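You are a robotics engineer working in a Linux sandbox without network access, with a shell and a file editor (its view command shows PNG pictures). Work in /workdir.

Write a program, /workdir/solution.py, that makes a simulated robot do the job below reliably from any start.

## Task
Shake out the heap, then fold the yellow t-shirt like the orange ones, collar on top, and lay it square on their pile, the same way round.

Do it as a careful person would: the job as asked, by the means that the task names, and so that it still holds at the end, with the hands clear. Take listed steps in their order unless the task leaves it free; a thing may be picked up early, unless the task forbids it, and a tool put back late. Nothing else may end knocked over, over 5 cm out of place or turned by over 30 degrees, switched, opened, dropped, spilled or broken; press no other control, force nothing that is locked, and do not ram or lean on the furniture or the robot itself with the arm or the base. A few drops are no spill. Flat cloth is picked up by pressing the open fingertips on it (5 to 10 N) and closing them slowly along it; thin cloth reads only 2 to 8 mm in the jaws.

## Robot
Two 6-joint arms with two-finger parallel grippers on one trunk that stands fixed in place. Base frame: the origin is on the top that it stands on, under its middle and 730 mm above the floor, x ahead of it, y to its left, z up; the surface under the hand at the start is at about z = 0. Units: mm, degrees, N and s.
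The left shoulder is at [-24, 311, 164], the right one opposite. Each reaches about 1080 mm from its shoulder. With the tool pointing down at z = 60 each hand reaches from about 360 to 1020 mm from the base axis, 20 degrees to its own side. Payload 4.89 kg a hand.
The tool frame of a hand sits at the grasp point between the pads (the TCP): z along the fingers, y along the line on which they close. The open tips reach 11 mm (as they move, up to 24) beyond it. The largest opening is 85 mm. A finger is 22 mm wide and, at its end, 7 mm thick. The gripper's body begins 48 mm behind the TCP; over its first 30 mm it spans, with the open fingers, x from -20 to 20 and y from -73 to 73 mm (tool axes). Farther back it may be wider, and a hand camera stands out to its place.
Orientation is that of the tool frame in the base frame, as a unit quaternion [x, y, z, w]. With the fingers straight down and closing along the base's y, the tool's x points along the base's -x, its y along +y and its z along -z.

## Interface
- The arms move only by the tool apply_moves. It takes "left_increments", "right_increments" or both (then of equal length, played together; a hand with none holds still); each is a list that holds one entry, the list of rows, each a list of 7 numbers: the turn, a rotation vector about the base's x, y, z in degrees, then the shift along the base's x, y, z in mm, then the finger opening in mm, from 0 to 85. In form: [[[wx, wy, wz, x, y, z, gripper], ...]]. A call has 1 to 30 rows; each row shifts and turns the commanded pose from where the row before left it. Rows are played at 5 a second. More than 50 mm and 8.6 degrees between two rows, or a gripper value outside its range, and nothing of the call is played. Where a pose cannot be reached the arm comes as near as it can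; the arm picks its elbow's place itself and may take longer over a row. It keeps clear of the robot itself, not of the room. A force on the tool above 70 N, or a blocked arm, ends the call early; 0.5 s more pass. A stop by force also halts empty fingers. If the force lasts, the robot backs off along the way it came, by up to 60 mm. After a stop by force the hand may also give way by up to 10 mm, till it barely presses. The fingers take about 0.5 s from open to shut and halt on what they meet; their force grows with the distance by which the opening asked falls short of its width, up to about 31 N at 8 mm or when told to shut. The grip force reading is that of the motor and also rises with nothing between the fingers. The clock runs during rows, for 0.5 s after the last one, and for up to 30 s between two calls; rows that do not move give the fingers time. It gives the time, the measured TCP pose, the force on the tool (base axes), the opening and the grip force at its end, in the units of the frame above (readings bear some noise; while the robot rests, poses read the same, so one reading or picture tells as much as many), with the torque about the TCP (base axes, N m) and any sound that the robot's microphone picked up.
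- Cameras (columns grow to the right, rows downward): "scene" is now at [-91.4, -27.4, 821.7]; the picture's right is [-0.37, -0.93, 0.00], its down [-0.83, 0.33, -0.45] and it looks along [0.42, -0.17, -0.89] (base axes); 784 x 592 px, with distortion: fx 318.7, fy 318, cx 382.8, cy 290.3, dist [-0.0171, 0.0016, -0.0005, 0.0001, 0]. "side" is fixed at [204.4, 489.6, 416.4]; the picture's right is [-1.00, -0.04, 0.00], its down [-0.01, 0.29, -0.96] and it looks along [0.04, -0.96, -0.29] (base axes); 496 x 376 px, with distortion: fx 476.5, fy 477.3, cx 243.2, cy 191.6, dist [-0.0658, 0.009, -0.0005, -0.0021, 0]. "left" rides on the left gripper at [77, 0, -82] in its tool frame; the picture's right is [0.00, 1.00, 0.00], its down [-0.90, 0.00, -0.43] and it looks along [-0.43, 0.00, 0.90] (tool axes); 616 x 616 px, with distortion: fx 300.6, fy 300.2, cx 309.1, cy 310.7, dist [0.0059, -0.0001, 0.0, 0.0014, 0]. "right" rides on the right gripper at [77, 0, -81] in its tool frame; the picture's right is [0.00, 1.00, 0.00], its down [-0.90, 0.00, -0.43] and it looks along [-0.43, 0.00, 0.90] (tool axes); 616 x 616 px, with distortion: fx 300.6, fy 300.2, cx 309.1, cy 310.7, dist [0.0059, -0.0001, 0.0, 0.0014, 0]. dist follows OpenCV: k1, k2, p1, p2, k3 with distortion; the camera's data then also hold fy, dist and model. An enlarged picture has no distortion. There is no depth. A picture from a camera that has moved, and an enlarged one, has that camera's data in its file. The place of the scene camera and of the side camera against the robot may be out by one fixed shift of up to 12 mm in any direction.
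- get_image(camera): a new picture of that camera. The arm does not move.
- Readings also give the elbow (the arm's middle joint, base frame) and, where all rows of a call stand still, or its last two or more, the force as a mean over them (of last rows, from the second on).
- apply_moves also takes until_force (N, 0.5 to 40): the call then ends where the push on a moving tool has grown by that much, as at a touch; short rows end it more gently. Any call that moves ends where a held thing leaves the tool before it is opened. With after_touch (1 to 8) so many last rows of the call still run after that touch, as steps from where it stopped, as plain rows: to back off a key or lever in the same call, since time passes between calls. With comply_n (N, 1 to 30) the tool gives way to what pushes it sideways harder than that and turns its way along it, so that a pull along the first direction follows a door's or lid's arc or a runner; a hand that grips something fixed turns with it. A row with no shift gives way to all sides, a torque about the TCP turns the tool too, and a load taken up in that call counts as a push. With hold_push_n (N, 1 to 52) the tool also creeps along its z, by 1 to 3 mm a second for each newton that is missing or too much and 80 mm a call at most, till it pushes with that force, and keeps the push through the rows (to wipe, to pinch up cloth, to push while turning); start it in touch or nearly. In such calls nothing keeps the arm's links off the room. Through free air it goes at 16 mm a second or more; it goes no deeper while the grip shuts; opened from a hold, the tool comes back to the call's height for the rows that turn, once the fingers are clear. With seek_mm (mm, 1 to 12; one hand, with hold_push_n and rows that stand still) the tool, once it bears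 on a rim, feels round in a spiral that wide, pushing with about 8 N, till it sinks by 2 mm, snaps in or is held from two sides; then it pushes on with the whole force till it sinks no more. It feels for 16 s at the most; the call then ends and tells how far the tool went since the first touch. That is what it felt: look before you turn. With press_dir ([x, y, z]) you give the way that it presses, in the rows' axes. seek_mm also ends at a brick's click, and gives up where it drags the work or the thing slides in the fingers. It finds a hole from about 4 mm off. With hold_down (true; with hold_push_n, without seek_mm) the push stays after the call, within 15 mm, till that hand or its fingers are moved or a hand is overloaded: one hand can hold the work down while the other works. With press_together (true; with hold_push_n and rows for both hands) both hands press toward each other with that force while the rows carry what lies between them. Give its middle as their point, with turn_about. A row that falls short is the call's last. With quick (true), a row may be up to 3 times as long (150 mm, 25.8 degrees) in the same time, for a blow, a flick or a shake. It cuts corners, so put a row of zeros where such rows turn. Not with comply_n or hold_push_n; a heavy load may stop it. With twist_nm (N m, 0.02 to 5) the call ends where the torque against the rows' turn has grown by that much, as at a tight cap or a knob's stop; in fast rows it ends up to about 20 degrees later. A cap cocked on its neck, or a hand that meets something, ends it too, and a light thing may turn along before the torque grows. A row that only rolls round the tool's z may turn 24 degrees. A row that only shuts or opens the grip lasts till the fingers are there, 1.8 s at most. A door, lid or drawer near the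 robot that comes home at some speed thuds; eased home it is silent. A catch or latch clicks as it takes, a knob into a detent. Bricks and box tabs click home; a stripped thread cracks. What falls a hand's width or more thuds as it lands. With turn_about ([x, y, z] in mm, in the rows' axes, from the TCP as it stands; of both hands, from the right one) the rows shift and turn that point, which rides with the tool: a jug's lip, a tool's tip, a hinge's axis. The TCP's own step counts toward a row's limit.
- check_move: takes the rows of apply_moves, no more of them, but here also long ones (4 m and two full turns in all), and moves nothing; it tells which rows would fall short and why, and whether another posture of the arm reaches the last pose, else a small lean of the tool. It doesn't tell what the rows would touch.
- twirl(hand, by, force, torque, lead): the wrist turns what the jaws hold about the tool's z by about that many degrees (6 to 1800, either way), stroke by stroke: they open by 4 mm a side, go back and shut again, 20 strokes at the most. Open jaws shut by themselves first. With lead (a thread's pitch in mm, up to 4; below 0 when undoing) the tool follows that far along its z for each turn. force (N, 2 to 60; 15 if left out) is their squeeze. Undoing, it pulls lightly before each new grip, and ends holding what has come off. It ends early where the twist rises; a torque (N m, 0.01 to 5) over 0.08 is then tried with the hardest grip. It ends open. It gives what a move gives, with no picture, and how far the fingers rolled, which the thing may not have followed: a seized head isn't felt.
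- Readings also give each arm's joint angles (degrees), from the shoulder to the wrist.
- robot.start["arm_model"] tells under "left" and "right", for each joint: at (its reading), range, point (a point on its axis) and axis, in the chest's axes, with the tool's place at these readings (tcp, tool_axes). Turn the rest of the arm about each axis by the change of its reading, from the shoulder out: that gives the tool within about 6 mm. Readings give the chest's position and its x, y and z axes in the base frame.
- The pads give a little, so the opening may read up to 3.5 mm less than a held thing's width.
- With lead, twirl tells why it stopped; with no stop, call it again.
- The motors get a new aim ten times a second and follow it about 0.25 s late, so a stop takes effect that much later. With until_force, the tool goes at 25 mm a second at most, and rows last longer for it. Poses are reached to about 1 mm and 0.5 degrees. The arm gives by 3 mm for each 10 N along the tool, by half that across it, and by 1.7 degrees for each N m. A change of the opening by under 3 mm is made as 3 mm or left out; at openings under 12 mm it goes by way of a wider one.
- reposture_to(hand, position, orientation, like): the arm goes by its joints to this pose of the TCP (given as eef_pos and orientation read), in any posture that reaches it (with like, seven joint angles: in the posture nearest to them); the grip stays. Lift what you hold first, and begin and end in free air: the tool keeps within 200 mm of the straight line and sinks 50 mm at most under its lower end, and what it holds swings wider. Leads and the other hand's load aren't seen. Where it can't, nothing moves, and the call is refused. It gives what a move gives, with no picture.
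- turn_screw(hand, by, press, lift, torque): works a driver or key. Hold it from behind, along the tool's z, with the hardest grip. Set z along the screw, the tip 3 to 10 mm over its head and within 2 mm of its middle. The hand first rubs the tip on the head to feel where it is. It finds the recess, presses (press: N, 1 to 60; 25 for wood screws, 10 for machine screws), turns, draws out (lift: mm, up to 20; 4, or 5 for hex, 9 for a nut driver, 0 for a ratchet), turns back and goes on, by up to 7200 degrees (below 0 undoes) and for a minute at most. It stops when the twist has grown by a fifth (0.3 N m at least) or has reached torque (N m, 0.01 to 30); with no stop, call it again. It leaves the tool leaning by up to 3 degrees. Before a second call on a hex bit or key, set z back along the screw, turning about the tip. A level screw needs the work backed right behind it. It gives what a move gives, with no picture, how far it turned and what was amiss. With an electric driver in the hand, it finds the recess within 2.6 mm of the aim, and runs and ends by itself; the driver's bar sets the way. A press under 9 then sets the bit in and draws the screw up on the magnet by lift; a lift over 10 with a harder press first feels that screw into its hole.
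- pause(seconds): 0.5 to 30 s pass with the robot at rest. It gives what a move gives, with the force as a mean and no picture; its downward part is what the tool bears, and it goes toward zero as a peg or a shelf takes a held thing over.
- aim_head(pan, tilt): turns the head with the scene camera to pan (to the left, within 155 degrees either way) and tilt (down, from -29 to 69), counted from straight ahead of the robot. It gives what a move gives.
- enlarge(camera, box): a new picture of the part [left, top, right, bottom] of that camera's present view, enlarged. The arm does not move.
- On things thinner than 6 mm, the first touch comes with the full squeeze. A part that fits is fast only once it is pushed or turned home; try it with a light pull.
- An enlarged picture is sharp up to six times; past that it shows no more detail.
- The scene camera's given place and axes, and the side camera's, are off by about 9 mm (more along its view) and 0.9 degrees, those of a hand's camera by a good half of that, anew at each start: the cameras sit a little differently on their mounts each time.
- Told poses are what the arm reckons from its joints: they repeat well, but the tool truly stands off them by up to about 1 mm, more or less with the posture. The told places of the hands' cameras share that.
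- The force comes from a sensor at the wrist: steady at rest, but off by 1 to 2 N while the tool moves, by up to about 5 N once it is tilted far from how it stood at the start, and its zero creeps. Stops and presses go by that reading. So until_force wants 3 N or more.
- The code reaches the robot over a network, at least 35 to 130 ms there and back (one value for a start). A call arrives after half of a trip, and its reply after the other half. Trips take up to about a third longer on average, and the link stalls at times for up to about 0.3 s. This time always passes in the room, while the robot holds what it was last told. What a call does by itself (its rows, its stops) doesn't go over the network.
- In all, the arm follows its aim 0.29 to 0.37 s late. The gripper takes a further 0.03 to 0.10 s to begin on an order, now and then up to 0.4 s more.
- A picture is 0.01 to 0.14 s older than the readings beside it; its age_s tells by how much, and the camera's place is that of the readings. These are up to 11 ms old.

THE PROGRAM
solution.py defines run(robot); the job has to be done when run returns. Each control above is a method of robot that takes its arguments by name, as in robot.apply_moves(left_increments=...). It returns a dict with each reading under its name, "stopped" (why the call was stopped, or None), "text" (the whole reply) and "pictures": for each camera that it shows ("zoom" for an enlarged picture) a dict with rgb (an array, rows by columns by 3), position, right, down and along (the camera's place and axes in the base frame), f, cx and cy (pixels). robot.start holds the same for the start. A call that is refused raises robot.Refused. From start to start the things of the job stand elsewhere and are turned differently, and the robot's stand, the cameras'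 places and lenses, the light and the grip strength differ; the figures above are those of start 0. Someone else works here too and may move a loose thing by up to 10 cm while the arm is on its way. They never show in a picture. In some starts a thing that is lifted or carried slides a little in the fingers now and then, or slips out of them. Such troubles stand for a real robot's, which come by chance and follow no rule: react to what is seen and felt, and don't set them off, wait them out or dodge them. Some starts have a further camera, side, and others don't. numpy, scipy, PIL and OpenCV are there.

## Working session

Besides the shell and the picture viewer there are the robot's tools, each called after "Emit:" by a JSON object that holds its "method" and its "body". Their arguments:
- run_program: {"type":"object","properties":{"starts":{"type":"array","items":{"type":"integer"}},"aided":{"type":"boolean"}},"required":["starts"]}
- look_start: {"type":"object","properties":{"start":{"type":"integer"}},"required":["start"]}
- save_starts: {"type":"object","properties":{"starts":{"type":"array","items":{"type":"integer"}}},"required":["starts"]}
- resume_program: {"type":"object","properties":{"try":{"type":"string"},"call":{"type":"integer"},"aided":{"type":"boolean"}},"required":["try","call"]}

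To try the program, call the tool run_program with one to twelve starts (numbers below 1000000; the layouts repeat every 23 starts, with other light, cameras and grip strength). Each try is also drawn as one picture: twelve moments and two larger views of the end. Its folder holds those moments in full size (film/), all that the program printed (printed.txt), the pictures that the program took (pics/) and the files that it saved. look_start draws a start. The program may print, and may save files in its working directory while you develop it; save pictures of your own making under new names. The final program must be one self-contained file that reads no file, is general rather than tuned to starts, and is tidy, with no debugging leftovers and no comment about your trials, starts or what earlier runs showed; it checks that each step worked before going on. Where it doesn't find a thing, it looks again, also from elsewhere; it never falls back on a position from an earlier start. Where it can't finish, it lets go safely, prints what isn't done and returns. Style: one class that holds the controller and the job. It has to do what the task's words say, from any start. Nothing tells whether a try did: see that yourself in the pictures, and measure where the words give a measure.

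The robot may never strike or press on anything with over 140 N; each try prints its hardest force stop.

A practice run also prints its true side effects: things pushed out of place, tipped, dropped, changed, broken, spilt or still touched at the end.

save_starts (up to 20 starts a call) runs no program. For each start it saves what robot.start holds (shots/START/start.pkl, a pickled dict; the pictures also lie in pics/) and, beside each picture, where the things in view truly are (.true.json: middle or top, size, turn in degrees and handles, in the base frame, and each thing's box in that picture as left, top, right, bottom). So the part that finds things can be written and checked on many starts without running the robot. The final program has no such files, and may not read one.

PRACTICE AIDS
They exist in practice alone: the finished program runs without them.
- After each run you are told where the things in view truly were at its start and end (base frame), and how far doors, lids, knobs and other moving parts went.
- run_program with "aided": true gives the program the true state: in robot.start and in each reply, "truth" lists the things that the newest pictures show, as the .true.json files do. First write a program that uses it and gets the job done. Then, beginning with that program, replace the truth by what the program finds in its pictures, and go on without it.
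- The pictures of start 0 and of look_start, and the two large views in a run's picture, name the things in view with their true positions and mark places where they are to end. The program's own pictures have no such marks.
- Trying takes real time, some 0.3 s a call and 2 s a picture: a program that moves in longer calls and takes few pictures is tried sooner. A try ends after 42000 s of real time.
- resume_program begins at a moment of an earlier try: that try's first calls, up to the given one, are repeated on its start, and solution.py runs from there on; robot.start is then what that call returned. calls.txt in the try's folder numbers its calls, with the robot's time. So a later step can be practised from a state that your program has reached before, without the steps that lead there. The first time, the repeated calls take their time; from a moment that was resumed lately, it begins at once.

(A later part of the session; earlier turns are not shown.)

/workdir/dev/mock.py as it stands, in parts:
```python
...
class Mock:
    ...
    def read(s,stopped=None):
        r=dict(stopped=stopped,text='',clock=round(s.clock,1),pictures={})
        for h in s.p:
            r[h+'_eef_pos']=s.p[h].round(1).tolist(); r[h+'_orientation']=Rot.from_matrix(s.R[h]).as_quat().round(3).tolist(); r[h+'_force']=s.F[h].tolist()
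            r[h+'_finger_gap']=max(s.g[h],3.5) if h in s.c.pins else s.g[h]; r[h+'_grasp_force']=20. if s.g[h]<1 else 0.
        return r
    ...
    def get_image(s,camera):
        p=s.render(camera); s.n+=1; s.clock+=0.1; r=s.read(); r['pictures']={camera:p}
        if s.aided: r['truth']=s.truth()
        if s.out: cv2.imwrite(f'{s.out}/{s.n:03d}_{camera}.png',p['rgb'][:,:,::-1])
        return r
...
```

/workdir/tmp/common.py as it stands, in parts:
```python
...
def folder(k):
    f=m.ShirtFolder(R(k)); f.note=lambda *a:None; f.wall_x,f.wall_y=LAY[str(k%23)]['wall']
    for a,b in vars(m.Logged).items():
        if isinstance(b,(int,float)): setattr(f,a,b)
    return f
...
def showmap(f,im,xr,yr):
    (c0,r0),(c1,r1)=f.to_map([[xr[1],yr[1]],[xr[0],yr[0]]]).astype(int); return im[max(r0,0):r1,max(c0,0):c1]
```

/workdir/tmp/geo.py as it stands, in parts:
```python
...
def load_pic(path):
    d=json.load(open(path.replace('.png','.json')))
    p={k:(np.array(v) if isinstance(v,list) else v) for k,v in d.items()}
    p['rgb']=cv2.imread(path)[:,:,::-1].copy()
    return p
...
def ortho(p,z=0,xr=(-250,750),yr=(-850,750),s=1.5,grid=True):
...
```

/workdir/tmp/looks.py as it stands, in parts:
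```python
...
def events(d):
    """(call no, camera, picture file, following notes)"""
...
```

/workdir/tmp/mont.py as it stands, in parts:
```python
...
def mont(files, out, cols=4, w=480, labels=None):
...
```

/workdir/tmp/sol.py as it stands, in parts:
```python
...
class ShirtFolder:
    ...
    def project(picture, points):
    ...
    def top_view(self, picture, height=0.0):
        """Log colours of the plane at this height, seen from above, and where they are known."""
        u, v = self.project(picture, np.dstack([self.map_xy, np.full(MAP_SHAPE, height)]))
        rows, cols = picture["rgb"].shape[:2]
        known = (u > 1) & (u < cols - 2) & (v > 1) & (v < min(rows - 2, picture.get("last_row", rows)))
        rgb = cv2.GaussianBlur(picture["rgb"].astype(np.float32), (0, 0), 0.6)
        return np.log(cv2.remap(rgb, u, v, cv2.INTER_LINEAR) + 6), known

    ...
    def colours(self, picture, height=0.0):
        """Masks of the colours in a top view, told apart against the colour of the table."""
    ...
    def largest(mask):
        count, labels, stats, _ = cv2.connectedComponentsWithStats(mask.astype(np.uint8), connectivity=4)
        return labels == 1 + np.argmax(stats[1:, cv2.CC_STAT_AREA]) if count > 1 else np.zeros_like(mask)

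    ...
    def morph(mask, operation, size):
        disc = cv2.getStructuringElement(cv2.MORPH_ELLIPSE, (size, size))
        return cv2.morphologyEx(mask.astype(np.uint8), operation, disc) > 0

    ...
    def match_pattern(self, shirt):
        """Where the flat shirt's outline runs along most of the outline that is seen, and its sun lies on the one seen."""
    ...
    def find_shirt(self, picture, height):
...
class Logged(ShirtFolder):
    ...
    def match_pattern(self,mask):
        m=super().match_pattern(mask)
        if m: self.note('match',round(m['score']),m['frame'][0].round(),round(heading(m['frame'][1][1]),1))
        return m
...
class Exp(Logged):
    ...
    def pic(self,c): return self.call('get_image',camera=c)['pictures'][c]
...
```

View /workdir/runs/018_start2/film.png

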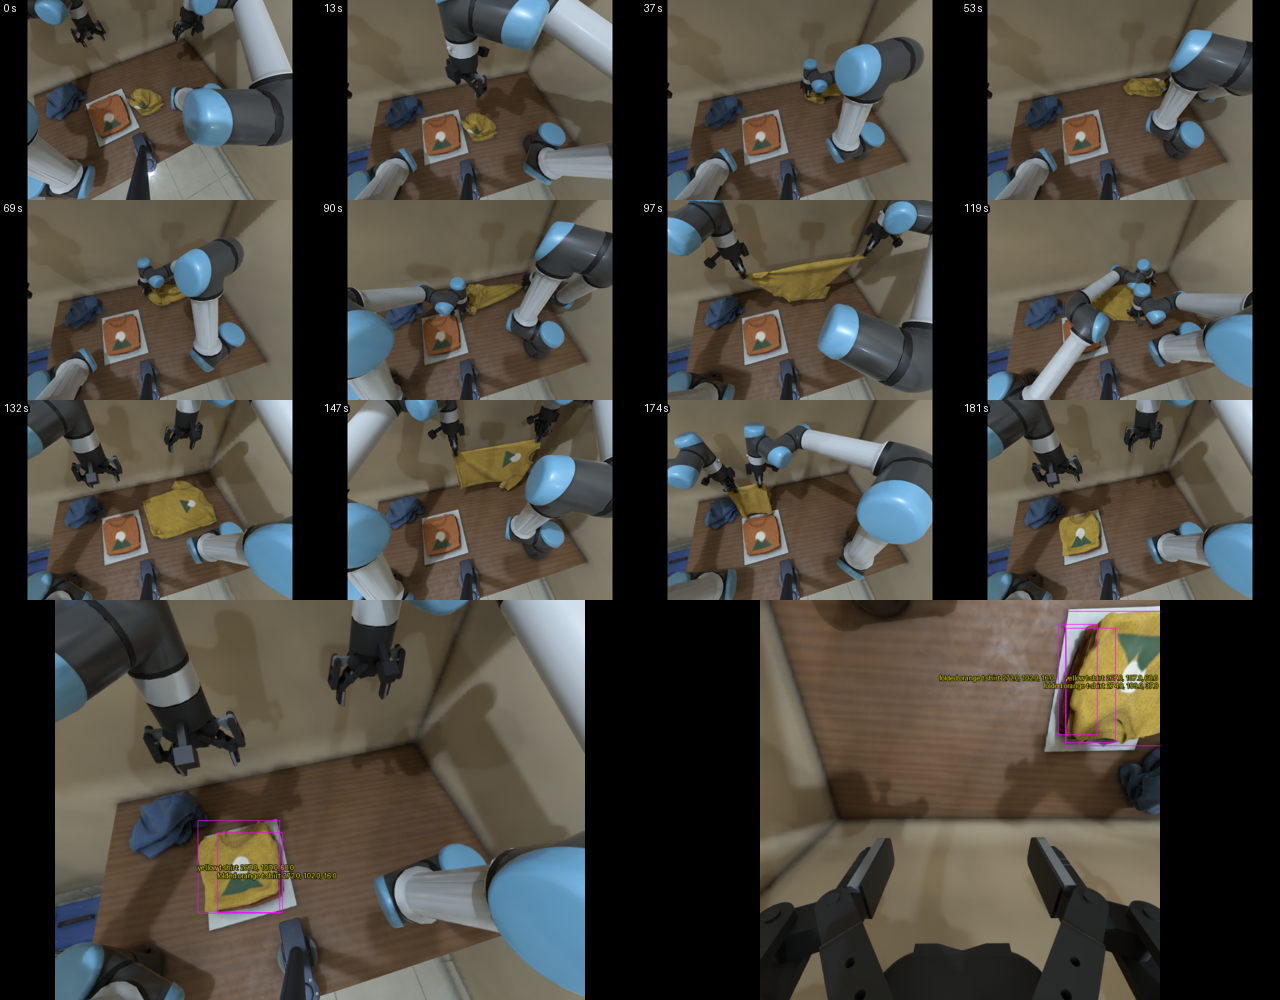

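```bash
cd /workdir/tmp && cat common.py | head -40; cat > v2.py <<'E'
from common import *
ims=[];lab=[]
for d,key in (('018_start11','packet'),('018_start24','pile ['),('018_start13','pile [')):
    ev=[e for e in events('/workdir/runs/'+d) if e['file'] and key in ' '.join(e['notes'])][-1]
    ims.append(cv2.imread(ev['file'])); lab.append(d)
mont(ims,'/workdir/tmp/m1.png',3,616,lab)
E
python3 v2.py
```

```text
import sys,importlib.util,json,pickle,glob,re,numpy as np,cv2
sys.path[:0]=['/workdir/dev','/workdir/tmp']
from geo import *; from mont import mont; from looks import events
spec=importlib.util.spec_from_file_location('sol','/workdir/tmp/sol.py'); m=importlib.util.module_from_spec(spec); spec.loader.exec_module(m)
LAY=json.load(open('/workdir/dev/layouts.json'))
class R:
    def __init__(s,k): s.start=pickle.load(open(f'/workdir/shots/{k if k<26 else k%23}/start.pkl','rb'))
def folder(k):
    f=m.ShirtFolder(R(k)); f.note=lambda *a:None; f.wall_x,f.wall_y=LAY[str(k%23)]['wall']
    for a,b in vars(m.Logged).items():
        if isinstance(b,(int,float)): setattr(f,a,b)
    return f
def pic(e):
    p=load_pic(e['file']); p['last_row']=455; return p
def showmap(f,im,xr,yr):
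    (c0,r0),(c1,r1)=f.to_map([[xr[1],yr[1]],[xr[0],yr[0]]]).astype(int); return im[max(r0,0):r1,max(c0,0):c1]
```

View /workdir/tmp/m1.png

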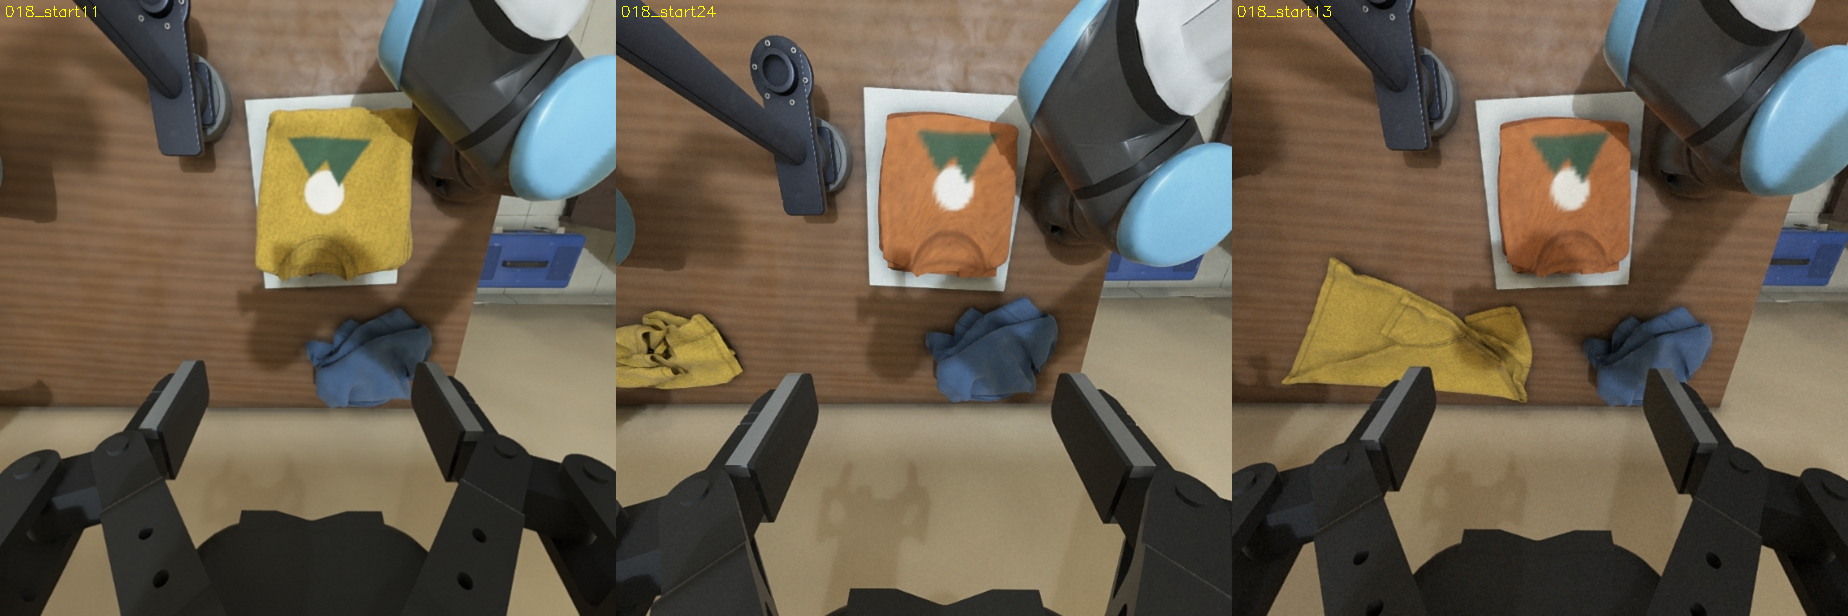

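```bash
cd /workdir && cp solution.py tmp/sol.py && cd tmp && cat > v3.py <<'E'
from common import *
ims=[];lab=[]
f=folder(11); e=[e for e in events('/workdir/runs/018_start11') if e['file'] and 'packet' in ' '.join(e['notes'])][-1]
p=pic(e); c=f.colours(p,60.); sh=f.find_shirt(p,60.); logs,_=f.top_view(p,60.); im=np.clip(np.exp(logs),0,255).astype(np.uint8)[...,::-1].copy()
for mask in (c['yellow'],sh.mask,f.largest(f.morph(sh.mask,cv2.MORPH_OPEN,11))):
    a=im.copy(); a[mask&~f.morph(mask,cv2.MORPH_ERODE,3)]=(0,0,255); ims.append(showmap(f,a,(-60,320),(30,410))); lab.append('11')
for s,t in ((17,138),(19,100),(0,99),(2,106),(9,198),(11,85)):
    f=folder(s); e=min([e for e in events(f'/workdir/runs/018_start{s}') if e['file'] and 'match' in ' '.join(e['notes'])],key=lambda e:abs(e['t']-t))
    p=pic(e); sh=f.find_shirt(p,4.); mt=f.match_pattern(sh); o,ax=mt['frame']
    n=(np.linalg.norm(f.map_xy[sh.motif]-o-325*ax[1],axis=1)<90).sum(); print(s,t,n,sh.motif.sum())
    ims.append(ortho(load_pic(e['file']),4,(200,620),(-500,120),0.7,False)); lab.append(f'{s} motif {n}')
mont(ims,'/workdir/tmp/m1.png',3,650,lab)
E
python3 v3.py
```

```text
17 138 1 1
19 100 0 0
0 99 0 0
2 106 0 0
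9 198 0 0
11 85 0 0
```

View /workdir/tmp/m1.png

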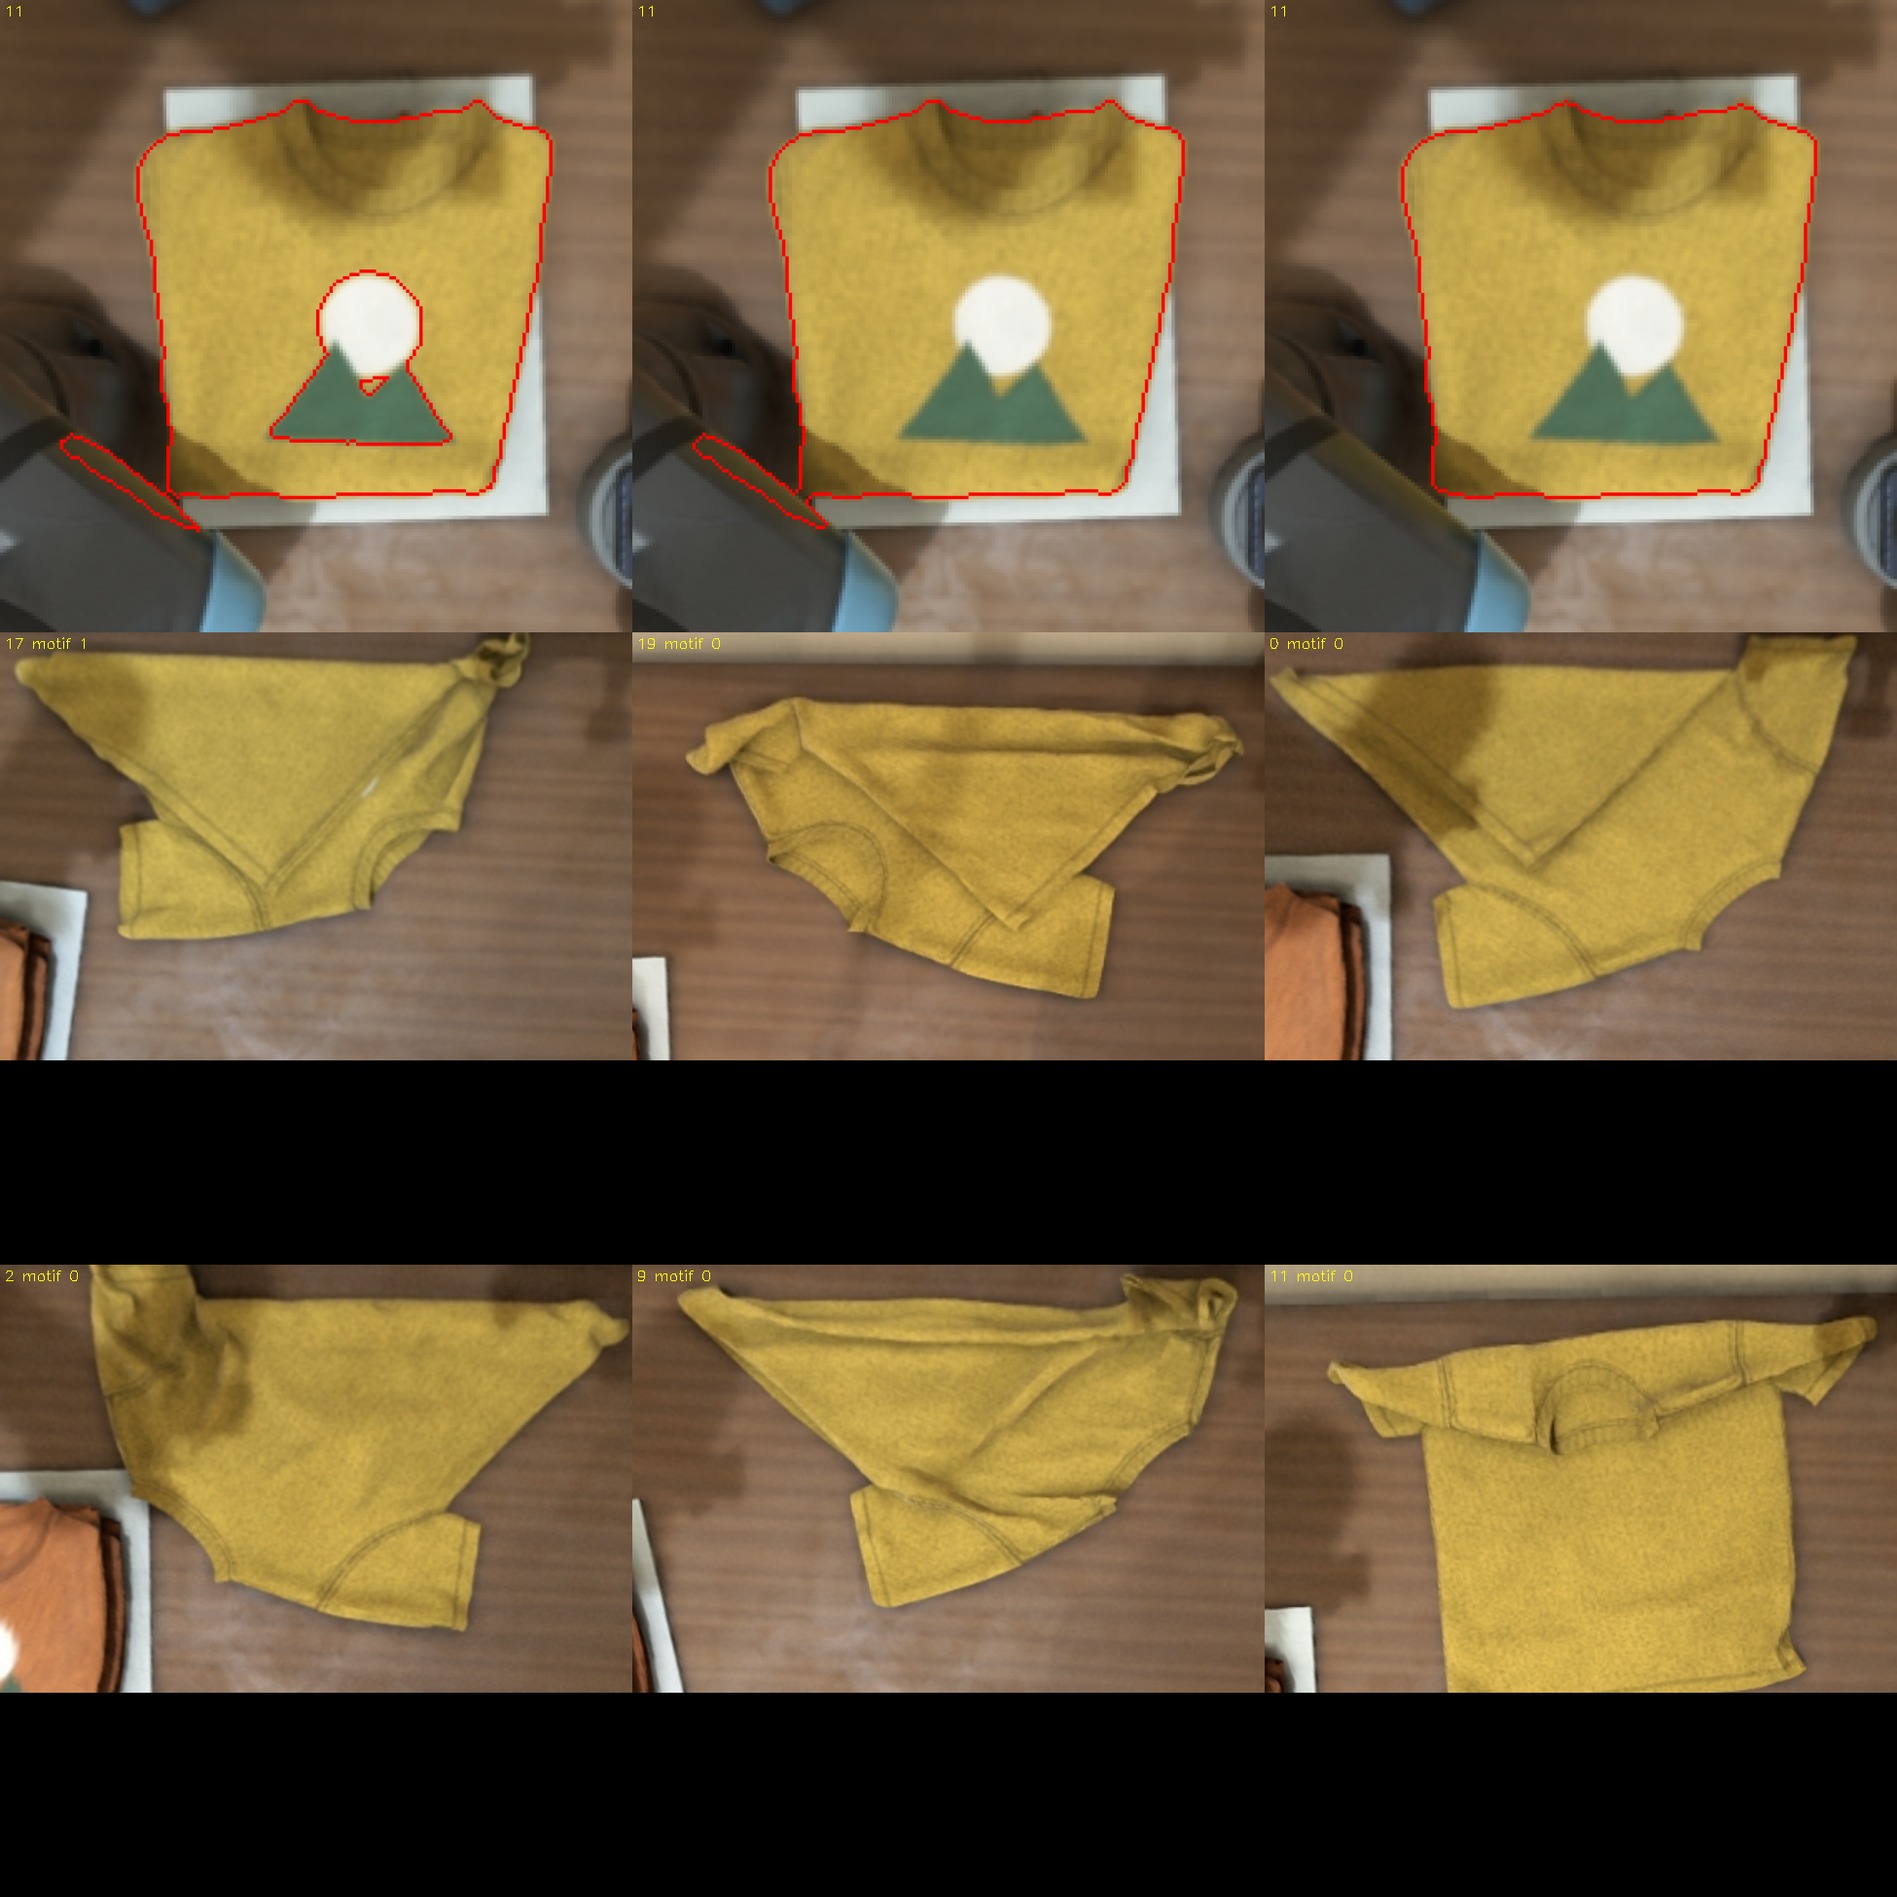

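```bash
cd /workdir/tmp && cat looks.py | head -40; cat > v4.py <<'E'
from common import *
ims=[];lab=[]
for run in ('018','017'):
  for d in sorted(glob.glob(f'/workdir/runs/{run}_start*')):
    ev=events(d); stage=None
    for i,e in enumerate(ev):
        if e['file'] and 'scene' in e['file'] and stage in ('lay_by_side',) and any(n.startswith('span') for n in ev[i-1]['notes']):
            ims.append(cv2.imread(e['file'])[0:400,200:700]); lab.append(d[-11:]+f" t{e['t']:.0f}")
        for n in e['notes']:
            if n.startswith('=='): stage=n.split()[1]
print(len(ims)); mont(ims[:20],'/workdir/tmp/m1.png',4,490,lab)
E
python3 v4.py
```

```text
import sys,re,glob,os,numpy as np,cv2
sys.path.insert(0,'/workdir/tmp')
from geo import *; from mont import mont
def events(d):
    """(call no, camera, picture file, following notes)"""
    L=open(d+'/log.txt').read().split('\n'); ev=[]; files=sorted(glob.glob(d+'/pics/*.png')); files=[f for f in files if not os.path.basename(f).startswith('000')]
    k=0;t=0
    for i,l in enumerate(L):
        m=re.match(r'#(\d+) t=([\d.]+)',l)
        if m: t=float(m.group(2))
        m=re.match(r"#(\d+) .*get_image.*'camera': '(\w+)'",l)
        if m:
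            notes=[]
            for x in L[i+1:]:
                if x.startswith('#'): break
                notes.append(x)
            ev.append(dict(n=int(m.group(1)),cam=m.group(2),file=files[k] if k<len(files) else None,notes=notes,t=t)); k+=1
    return ev
def view(e,xr=(80,680),yr=(-680,200),z=4):
    im=ortho(load_pic(e['file']),z,xr,yr,1.6)
    for x in e['notes']:
        if x.startswith('pinch'):
            for h,p in eval(x[6:]).items(): cv2.circle(im,(int((yr[1]-p[1])/1.6),int((xr[1]-p[0])/1.6)),7,(0,0,255) if h=='right' else (255,0,0),2)
    return im
if __name__=='__main__':
    run=sys.argv[1]; kind=sys.argv[2]; ims=[];lab=[]
    for s in sys.argv[3:]:
        for e in events(f'/workdir/runs/{run}_start{s}'):
            n=' '.join(e['notes'])
            if e['file'] and (('L' in kind and re.search('match|box',n)) or ('T' in kind and 'trailing' in n)):
                ims.append(view(e)); m=re.search(r'match (\d+)',n); lab.append(f"{s} t{e['t']:.0f} "+(m.group(1) if m else 'tr'))
    mont(ims,'/workdir/tmp/m1.png',5,390,lab)
0Traceback (most recent call last):
  File "/workdir/tmp/v4.py", line 11, in <module>
    print(len(ims)); mont(ims[:20],'/workdir/tmp/m1.png',4,490,lab)
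                     ~~~~^^^^^^^^^^^^^^^^^^^^^^^^^^^^^^^^^^^^^^^^^^
  File "/workdir/tmp/mont.py", line 9, in mont
    H=max(i.shape[0] for i in ims)
ValueError: max() iterable argument is empty
```

View /workdir/tmp/m1.png

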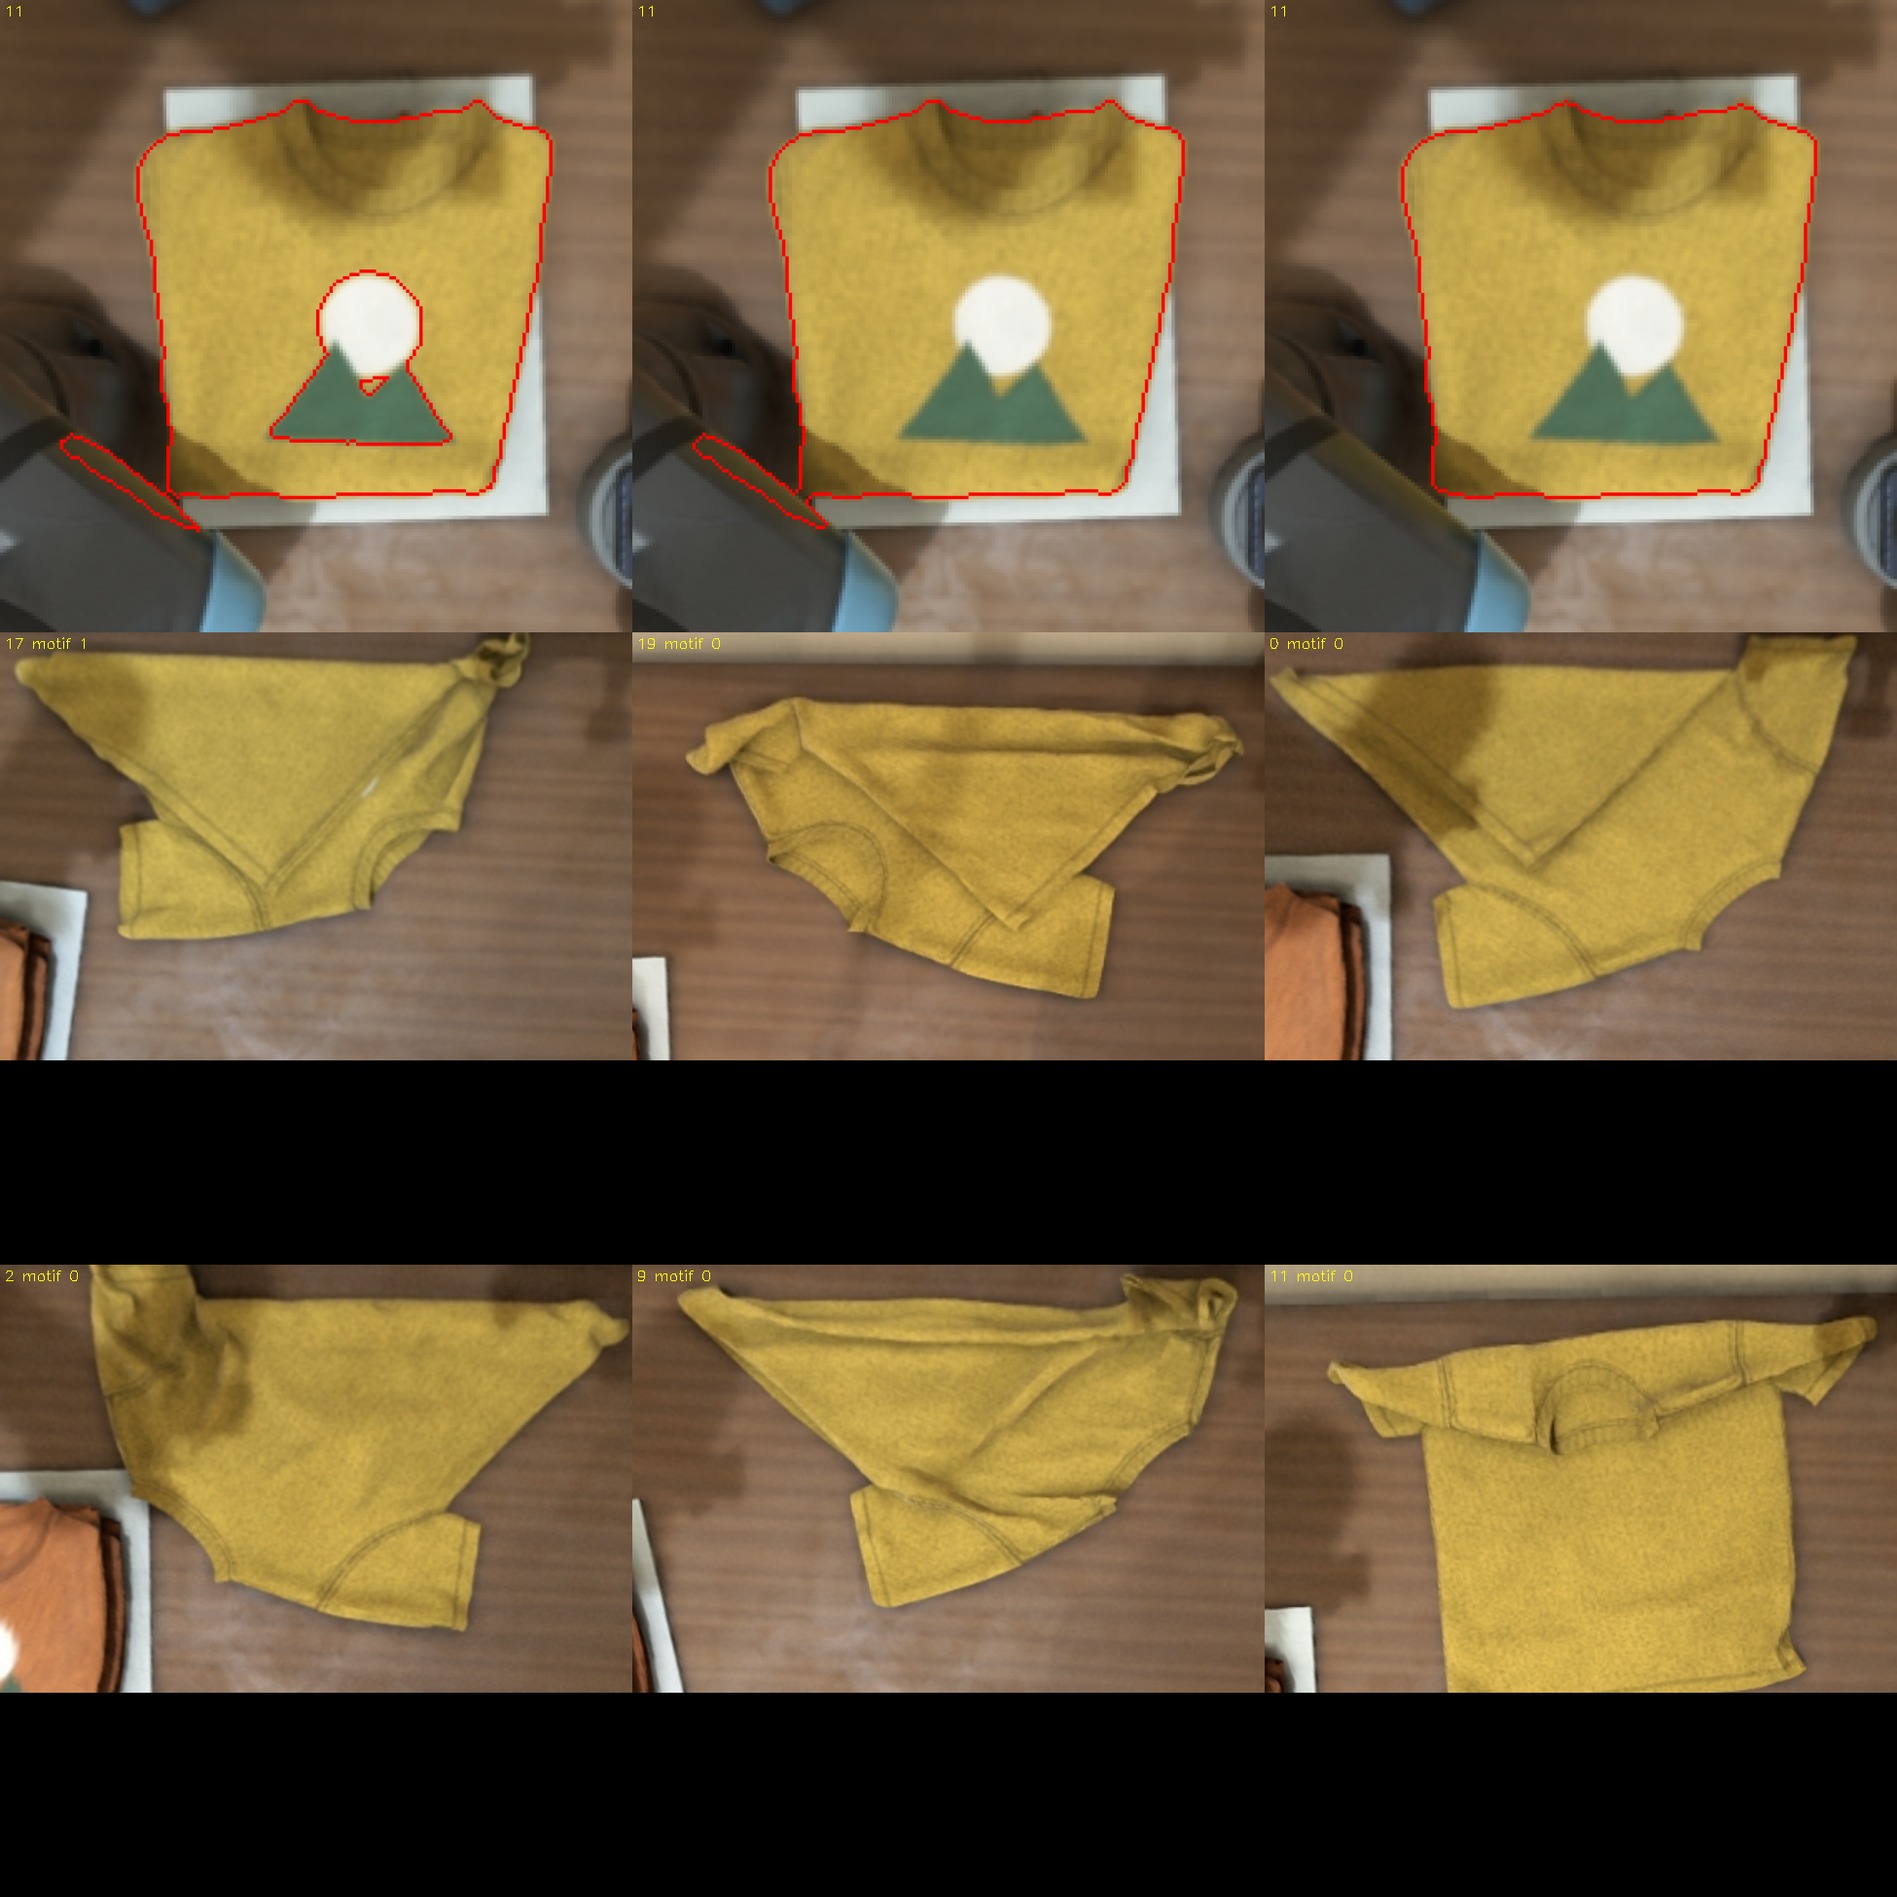

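```bash
cd /workdir/tmp && cat > v4.py <<'E'
from common import *
def hangs(run):
  for d in sorted(glob.glob(f'/workdir/runs/{run}_start*')):
    ev={e['n']:e for e in events(d)}; stage=None; poses={}; prev=''
    for l in open(d+'/log.txt'):
        if l.startswith('=='): stage=l.split()[1]
        m=re.match(r'\s+(left|right) (\[.*?\])',l)
        if m: poses[m.group(1)]=np.array(eval(m.group(2)),float)
        m=re.match(r"#(\d+) .*get_image.*'scene'",l)
        if m and prev.startswith('span') and stage=='lay_by_side': yield d,ev[int(m.group(1))],dict(poses)
        prev=l
if __name__=='__main__':
    ims=[];lab=[]
    for d,e,p in hangs('018'):
        ims.append(cv2.imread(e['file'])[0:400,200:700]); lab.append(d[-11:]+f" t{e['t']:.0f}")
    print(len(ims)); mont(ims[:20],'/workdir/tmp/m1.png',5,380,lab)
E
python3 v4.py
```

```text
9
```

View /workdir/tmp/m1.png

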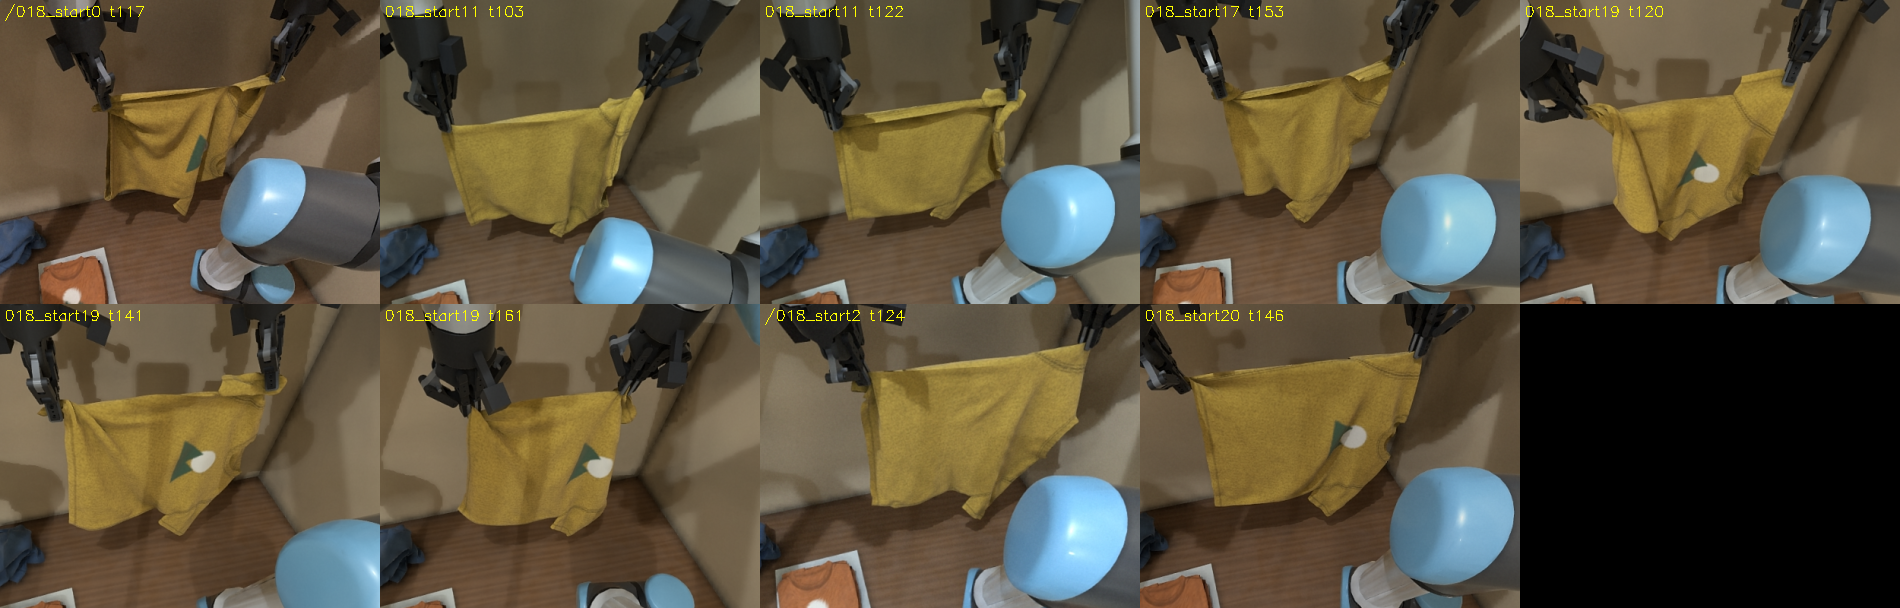

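```bash
cd /workdir/tmp && sed -n '/== shake_out/,/== lay_by_ends/p' ../runs/018_start0/log.txt | grep -v truth | cut -c1-130 | head -60; cat > v5.py <<'E'
from v4 import *
f=folder(0)
for d,e,p in hangs('018'):
    P=load_pic(e['file']); r=p['right'][:3]; l=p['left'][:3]
    a,b=np.meshgrid(np.arange(0.1,0.6,0.01),np.arange(100,340,4.))
    pts=r+a[...,None]*(l-r)-b[...,None]*[0,0,1]
    u,v=f.project(P,pts); lg=np.log(cv2.remap(P['rgb'].astype(np.float32),u,v,cv2.INTER_LINEAR)+6)
    red,blue=lg[...,0]-lg[...,1],lg[...,1]-lg[...,2]; g=(red<np.median(red)-0.3)
    print(d[-11:],'median',np.median(red).round(2),np.median(blue).round(2),'yellow',(blue>0.5).mean().round(2),'lowred',g.mean().round(3),(np.median(red[g]).round(2),np.median(blue[g]).round(2)) if g.any() else '', 'green',((red<-0.08)&(blue>0.1)).mean().round(3))
E
python3 v5.py; grep -h "head pan" -r ../start0 2>/dev/null | head -2; python3 - <<'E'
import pickle
print([pickle.load(open(f'/workdir/shots/{k}/start.pkl','rb'))['head pan, tilt'] for k in range(0,23,2)])
E
```

```text
== shake_out 14.5
pinch {'right': [224.0, -219.0]}
#16 t=16.8 real=30 apply_moves [6] {}  
      right [224, -220, 5, 56, -6, -8] F [0.6, -0.3, 3.3] gap 40.3
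#17 t=20.0 real=148 apply_moves [8] {'hold_push_n': 7.0}  
      right [225, -219, 6, 56, -5, -9] F [2.2, -0.3, 6.6] gap 11.2
#18 t=26.3 real=345 apply_moves [4] {}  
      right [224, -220, 15, 56, -6, -9] F [0.5, -0.4, 0.0] gap 4.3
#19 t=33.6 real=272 apply_moves [29] {}  
      left [416, -27, 400, 0, 0, 0] F [-0.3, 0.9, 0.1] gap 85.1
      right [510, -527, 30, 56, 10, -7] F [0.1, 0.5, 0.1] gap 3.6
#20 t=None real=5 get_image [] {'camera': 'left'}  
trailing [496.0, -154.0] [-0.26, 0.97] 373.35
#21 t=35.7 real=49 apply_moves [6] {}  
      left [316, 382, 430, 0, 0, 0] F [0.2, 0.8, 0.0] gap 85.1
      right [506, -524, 140, 57, 10, -9] F [-0.1, 0.2, -0.9] gap 34.3
pinch {'right': [501.0, -171.0]}
#22 t=38.5 real=19 apply_moves [10] {}  
      right [501, -172, 2, -75, 0, 0] F [0.0, -0.3, 0.6] gap 40.3
#23 t=41.4 real=90 apply_moves [8] {'hold_push_n': 7.0}  
      right [502, -172, 2, -75, 0, 0] F [0.0, -1.2, 7.6] gap 11.6
#24 t=47.7 real=217 apply_moves [4] {}  
      right [500, -172, 11, -75, 0, 0] F [0.0, 0.1, -0.3] gap 4.3
#25 t=54.6 real=216 apply_moves [27] {}  
      left [415, -28, 400, 0, 0, 0] F [-0.1, 0.8, 0.1] gap 85.1
      right [511, -526, 30, -75, 10, -7] F [0.2, 0.1, -0.2] gap 4.3
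#26 t=None real=4 get_image [] {'camera': 'left'}  
trailing [526.0, -48.0] [0.3, 0.95] 478.42
#27 t=56.7 real=55 apply_moves [6] {}  
      left [316, 383, 430, 0, 0, 0] F [-0.3, 0.5, 0.5] gap 85.1
      right [506, -523, 140, -75, 10, -10] F [-0.1, -0.2, -1.4] gap 34.3
pinch {'right': [521.0, -65.0]}
#28 t=60.5 real=55 apply_moves [11] {}  
      right [523, -66, 2, 72, 0, 0] F [-0.2, 0.0, 0.5] gap 40.3
#29 t=63.2 real=81 apply_moves [8] {'hold_push_n': 7.0}  
      right [524, -66, 2, 72, 0, 0] F [0.8, -1.4, 7.3] gap 11.6
#30 t=70.5 real=290 apply_moves [4] {}  
      right [522, -66, 10, 72, 0, 0] F [0.3, 0.4, -0.3] gap 3.6
#31 t=77.3 real=260 apply_moves [27] {}  
      left [416, -28, 400, 0, 0, 0] F [0.2, 1.3, 0.5] gap 85.1
      right [510, -527, 30, 72, 10, -7] F [-0.1, 0.2, -0.1] gap 3.6
#32 t=None real=5 get_image [] {'camera': 'left'}  
trailing [588.0, -14.0] [0.37, 0.93] 518.99
pinch {'left': [581.0, -31.0]}
#33 t=79.2 real=71 apply_moves [5] {}  
      left [579, -36, 6, 43, 15, 14] F [-0.9, 0.9, 0.4] gap 39.9
#34 t=81.8 real=99 apply_moves [8] {'hold_push_n': 7.0}  
      left [582, -36, 6, 43, 15, 14] F [0.4, -1.7, 7.9] gap 11.2
#35 t=84.1 real=103 apply_moves [4] {}  
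      left [580, -35, 14, 43, 15, 14] F [-0.5, 0.4, -0.3] gap 4.0
== lay_by_ends 84.1
/018_start0 median 0.24 0.69 yellow 0.8 lowred 0.06 (np.float32(-0.2), np.float32(0.24)) green 0.058
018_start11 median 0.15 0.7 yellow 1.0 lowred 0.0  green 0.0
018_start11 median 0.15 0.68 yellow 0.98 lowred 0.0  green 0.0
018_start17 median 0.18 0.7 yellow 0.88 lowred 0.0  green 0.0
018_start19 median 0.2 0.71 yellow 0.86 lowred 0.023 (np.float32(-0.16), np.float32(0.26)) green 0.027
018_start19 median 0.2 0.69 yellow 0.82 lowred 0.049 (np.float32(-0.18), np.float32(0.26)) green 0.054
018_start19 median 0.2 0.7 yellow 0.91 lowred 0.046 (np.float32(-0.18), np.float32(0.25)) green 0.049
/018_start2 median 0.16 0.66 yellow 0.97 lowred 0.0  green 0.0
018_start20 median 0.21 0.74 yellow 0.88 lowred 0.019 (np.float32(-0.17), np.float32(0.25)) green 0.02
[[-21.8, 63.3], [-26.4, 64.7], [-19.1, 62.7], [-23.4, 63.9], [-44.0, 57.8], [-11.0, 64.1], [-10.6, 63.9], [-27.1, 64.5], [-22.1, 63.3], [-19.4, 63.9], [-12.7, 63.6], [-8.2, 62.6]]
```

```bash
cd /workdir/tmp && cat > dur.py <<'E'
import re,glob,sys
for d in sorted(glob.glob(f'/workdir/runs/{sys.argv[1]}_start*')):
    t0=0; out=[]; prevpush=False; L=open(d+'/log.txt').read().split('\n')
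    for i,l in enumerate(L):
        m=re.match(r'#\d+ t=([\d.]+)',l)
        if not m: continue
        t=float(m.group(1))
        if 'hold_push' in l: a=t-t0; prevpush=True
        elif prevpush:
            gaps=[x.split('gap')[1].strip() for x in L[i+1:i+3] if 'gap' in x and not x.startswith('#')]
            out.append(f"{a:.1f}+{t-t0:.1f}({','.join(gaps)})"); prevpush=False
        t0=t
    print(d[-7:],' '.join(out))
E
python3 dur.py 018; grep -h -o "STOP.*" ../runs/018_start*/log.txt | cut -c1-110 | sed 's/[0-9.]\+/N/g' | sort | uniq -c; grep -h "tight" ../runs/018_start*/log.txt | awk '$3<-3' | cut -c1-120 | head
```

```text
_start0 3.2+6.3(4.3) 2.9+6.3(4.3) 2.7+7.3(3.6) 2.6+2.3(4.0) 3.3+6.4(4.3,4.0) 3.1+6.3(4.3,3.6) 3.5+6.3(6.3,7.3)
_start1 2.5+1.7(7.5) 3.3+2.1(3.2) 2.7+2.2(3.2) 3.2+1.9(4.3) 2.7+2.2(4.1) 2.9+2.4(4.3) 7.3+6.4(4.1) 2.5+6.4(4.1) 2.9+6.4(2.3)
start11 2.5+1.7(3.1) 3.5+1.6(5.5) 2.9+1.6(3.5) 2.9+6.2(3.9) 3.8+6.2(3.5,3.9) 2.7+2.4(3.1,7.0) 2.5+2.1(3.1,3.5) 3.5+6.4(6.2,6.6)
start13 3.1+2.1(4.8) 2.9+2.6(4.4) 3.1+2.2(4.4) 2.5+2.1(3.9) 2.6+7.0(4.8) 3.1+6.3(3.7) 2.5+6.4(3.7)
start17 2.7+1.8(6.4) 3.2+6.5(4.5) 3.2+6.4(3.2) 2.8+6.4(3.8) 3.4+6.5(3.8) 3.0+2.3(3.8) 4.0+2.2(3.8,3.5) 3.2+8.1(3.5,5.1)
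start19 3.4+2.1(2.3) 2.5+2.1(3.1) 3.1+2.2(3.6) 3.0+2.2(3.6) 3.1+2.1(3.6) 2.9+6.3(4.0,2.3) 3.1+2.8(4.0,4.8) 2.5+2.2(4.0,4.4) 3.1+2.1(4.0,4.8)
_start2 3.2+1.7(7.3) 2.5+1.8(7.9) 3.1+2.3(3.5) 2.5+7.0(2.4) 2.5+2.2(4.0) 3.3+6.3(2.9,3.5) 2.7+6.3(4.4,3.3) 4.8+6.3(6.4,6.8)
start20 2.5+1.7(7.7) 3.1+6.3(3.8) 2.7+6.3(6.4) 3.1+1.7(5.1) 2.9+6.3(3.5) 2.5+2.1(4.5) 3.5+6.3(3.5,3.8) 2.5+6.3(3.5,3.8) 3.3+6.3(7.0,6.4)
start24 3.2+1.8(6.4) 3.4+2.2(3.2) 3.2+6.4(3.6) 3.2+6.4(4.3) 3.0+6.4(3.2) 3.2+2.2(4.1) 2.6+6.4(3.2) 3.2+2.2(4.3) 2.6+2.2(3.6) 2.8+2.3(4.1)
_start4 3.6+6.3(2.9) 3.1+6.2(4.0) 7.8+6.3(4.3) 2.6+7.0(4.0) 2.8+6.3(4.0) 3.1+6.3(4.0)
_start5 3.2+7.1(3.2) 3.6+2.2(4.1) 3.4+6.5(3.2) 3.1+6.5(3.6) 3.6+7.1(4.1) 3.2+2.2(3.2) 3.2+6.4(0.3)
_start9 3.1+2.1(4.7) 3.1+6.3(3.6) 2.5+2.1(3.1) 2.5+6.3(3.9) 2.7+1.9(2.9) 2.7+1.9(6.0) 2.7+2.1(3.6) 3.1+6.3(3.9) 3.1+2.3(4.7) 3.1+6.3(3.6) 3.1+6.3(3.1,3.6)
      7 STOP stopped in row N (left hand): the force on the tool changed by as much as was asked; the commanded pose 
      6 STOP stopped in row N (left hand): the force on the tool changed by as much as was asked; the commanded pose n
      9 STOP stopped in row N (right hand): the force on the tool changed by as much as was asked; the commanded pose
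      4 STOP stopped in row N (right hand): the force on the tool changed by as much as was asked; the commanded pose 
```

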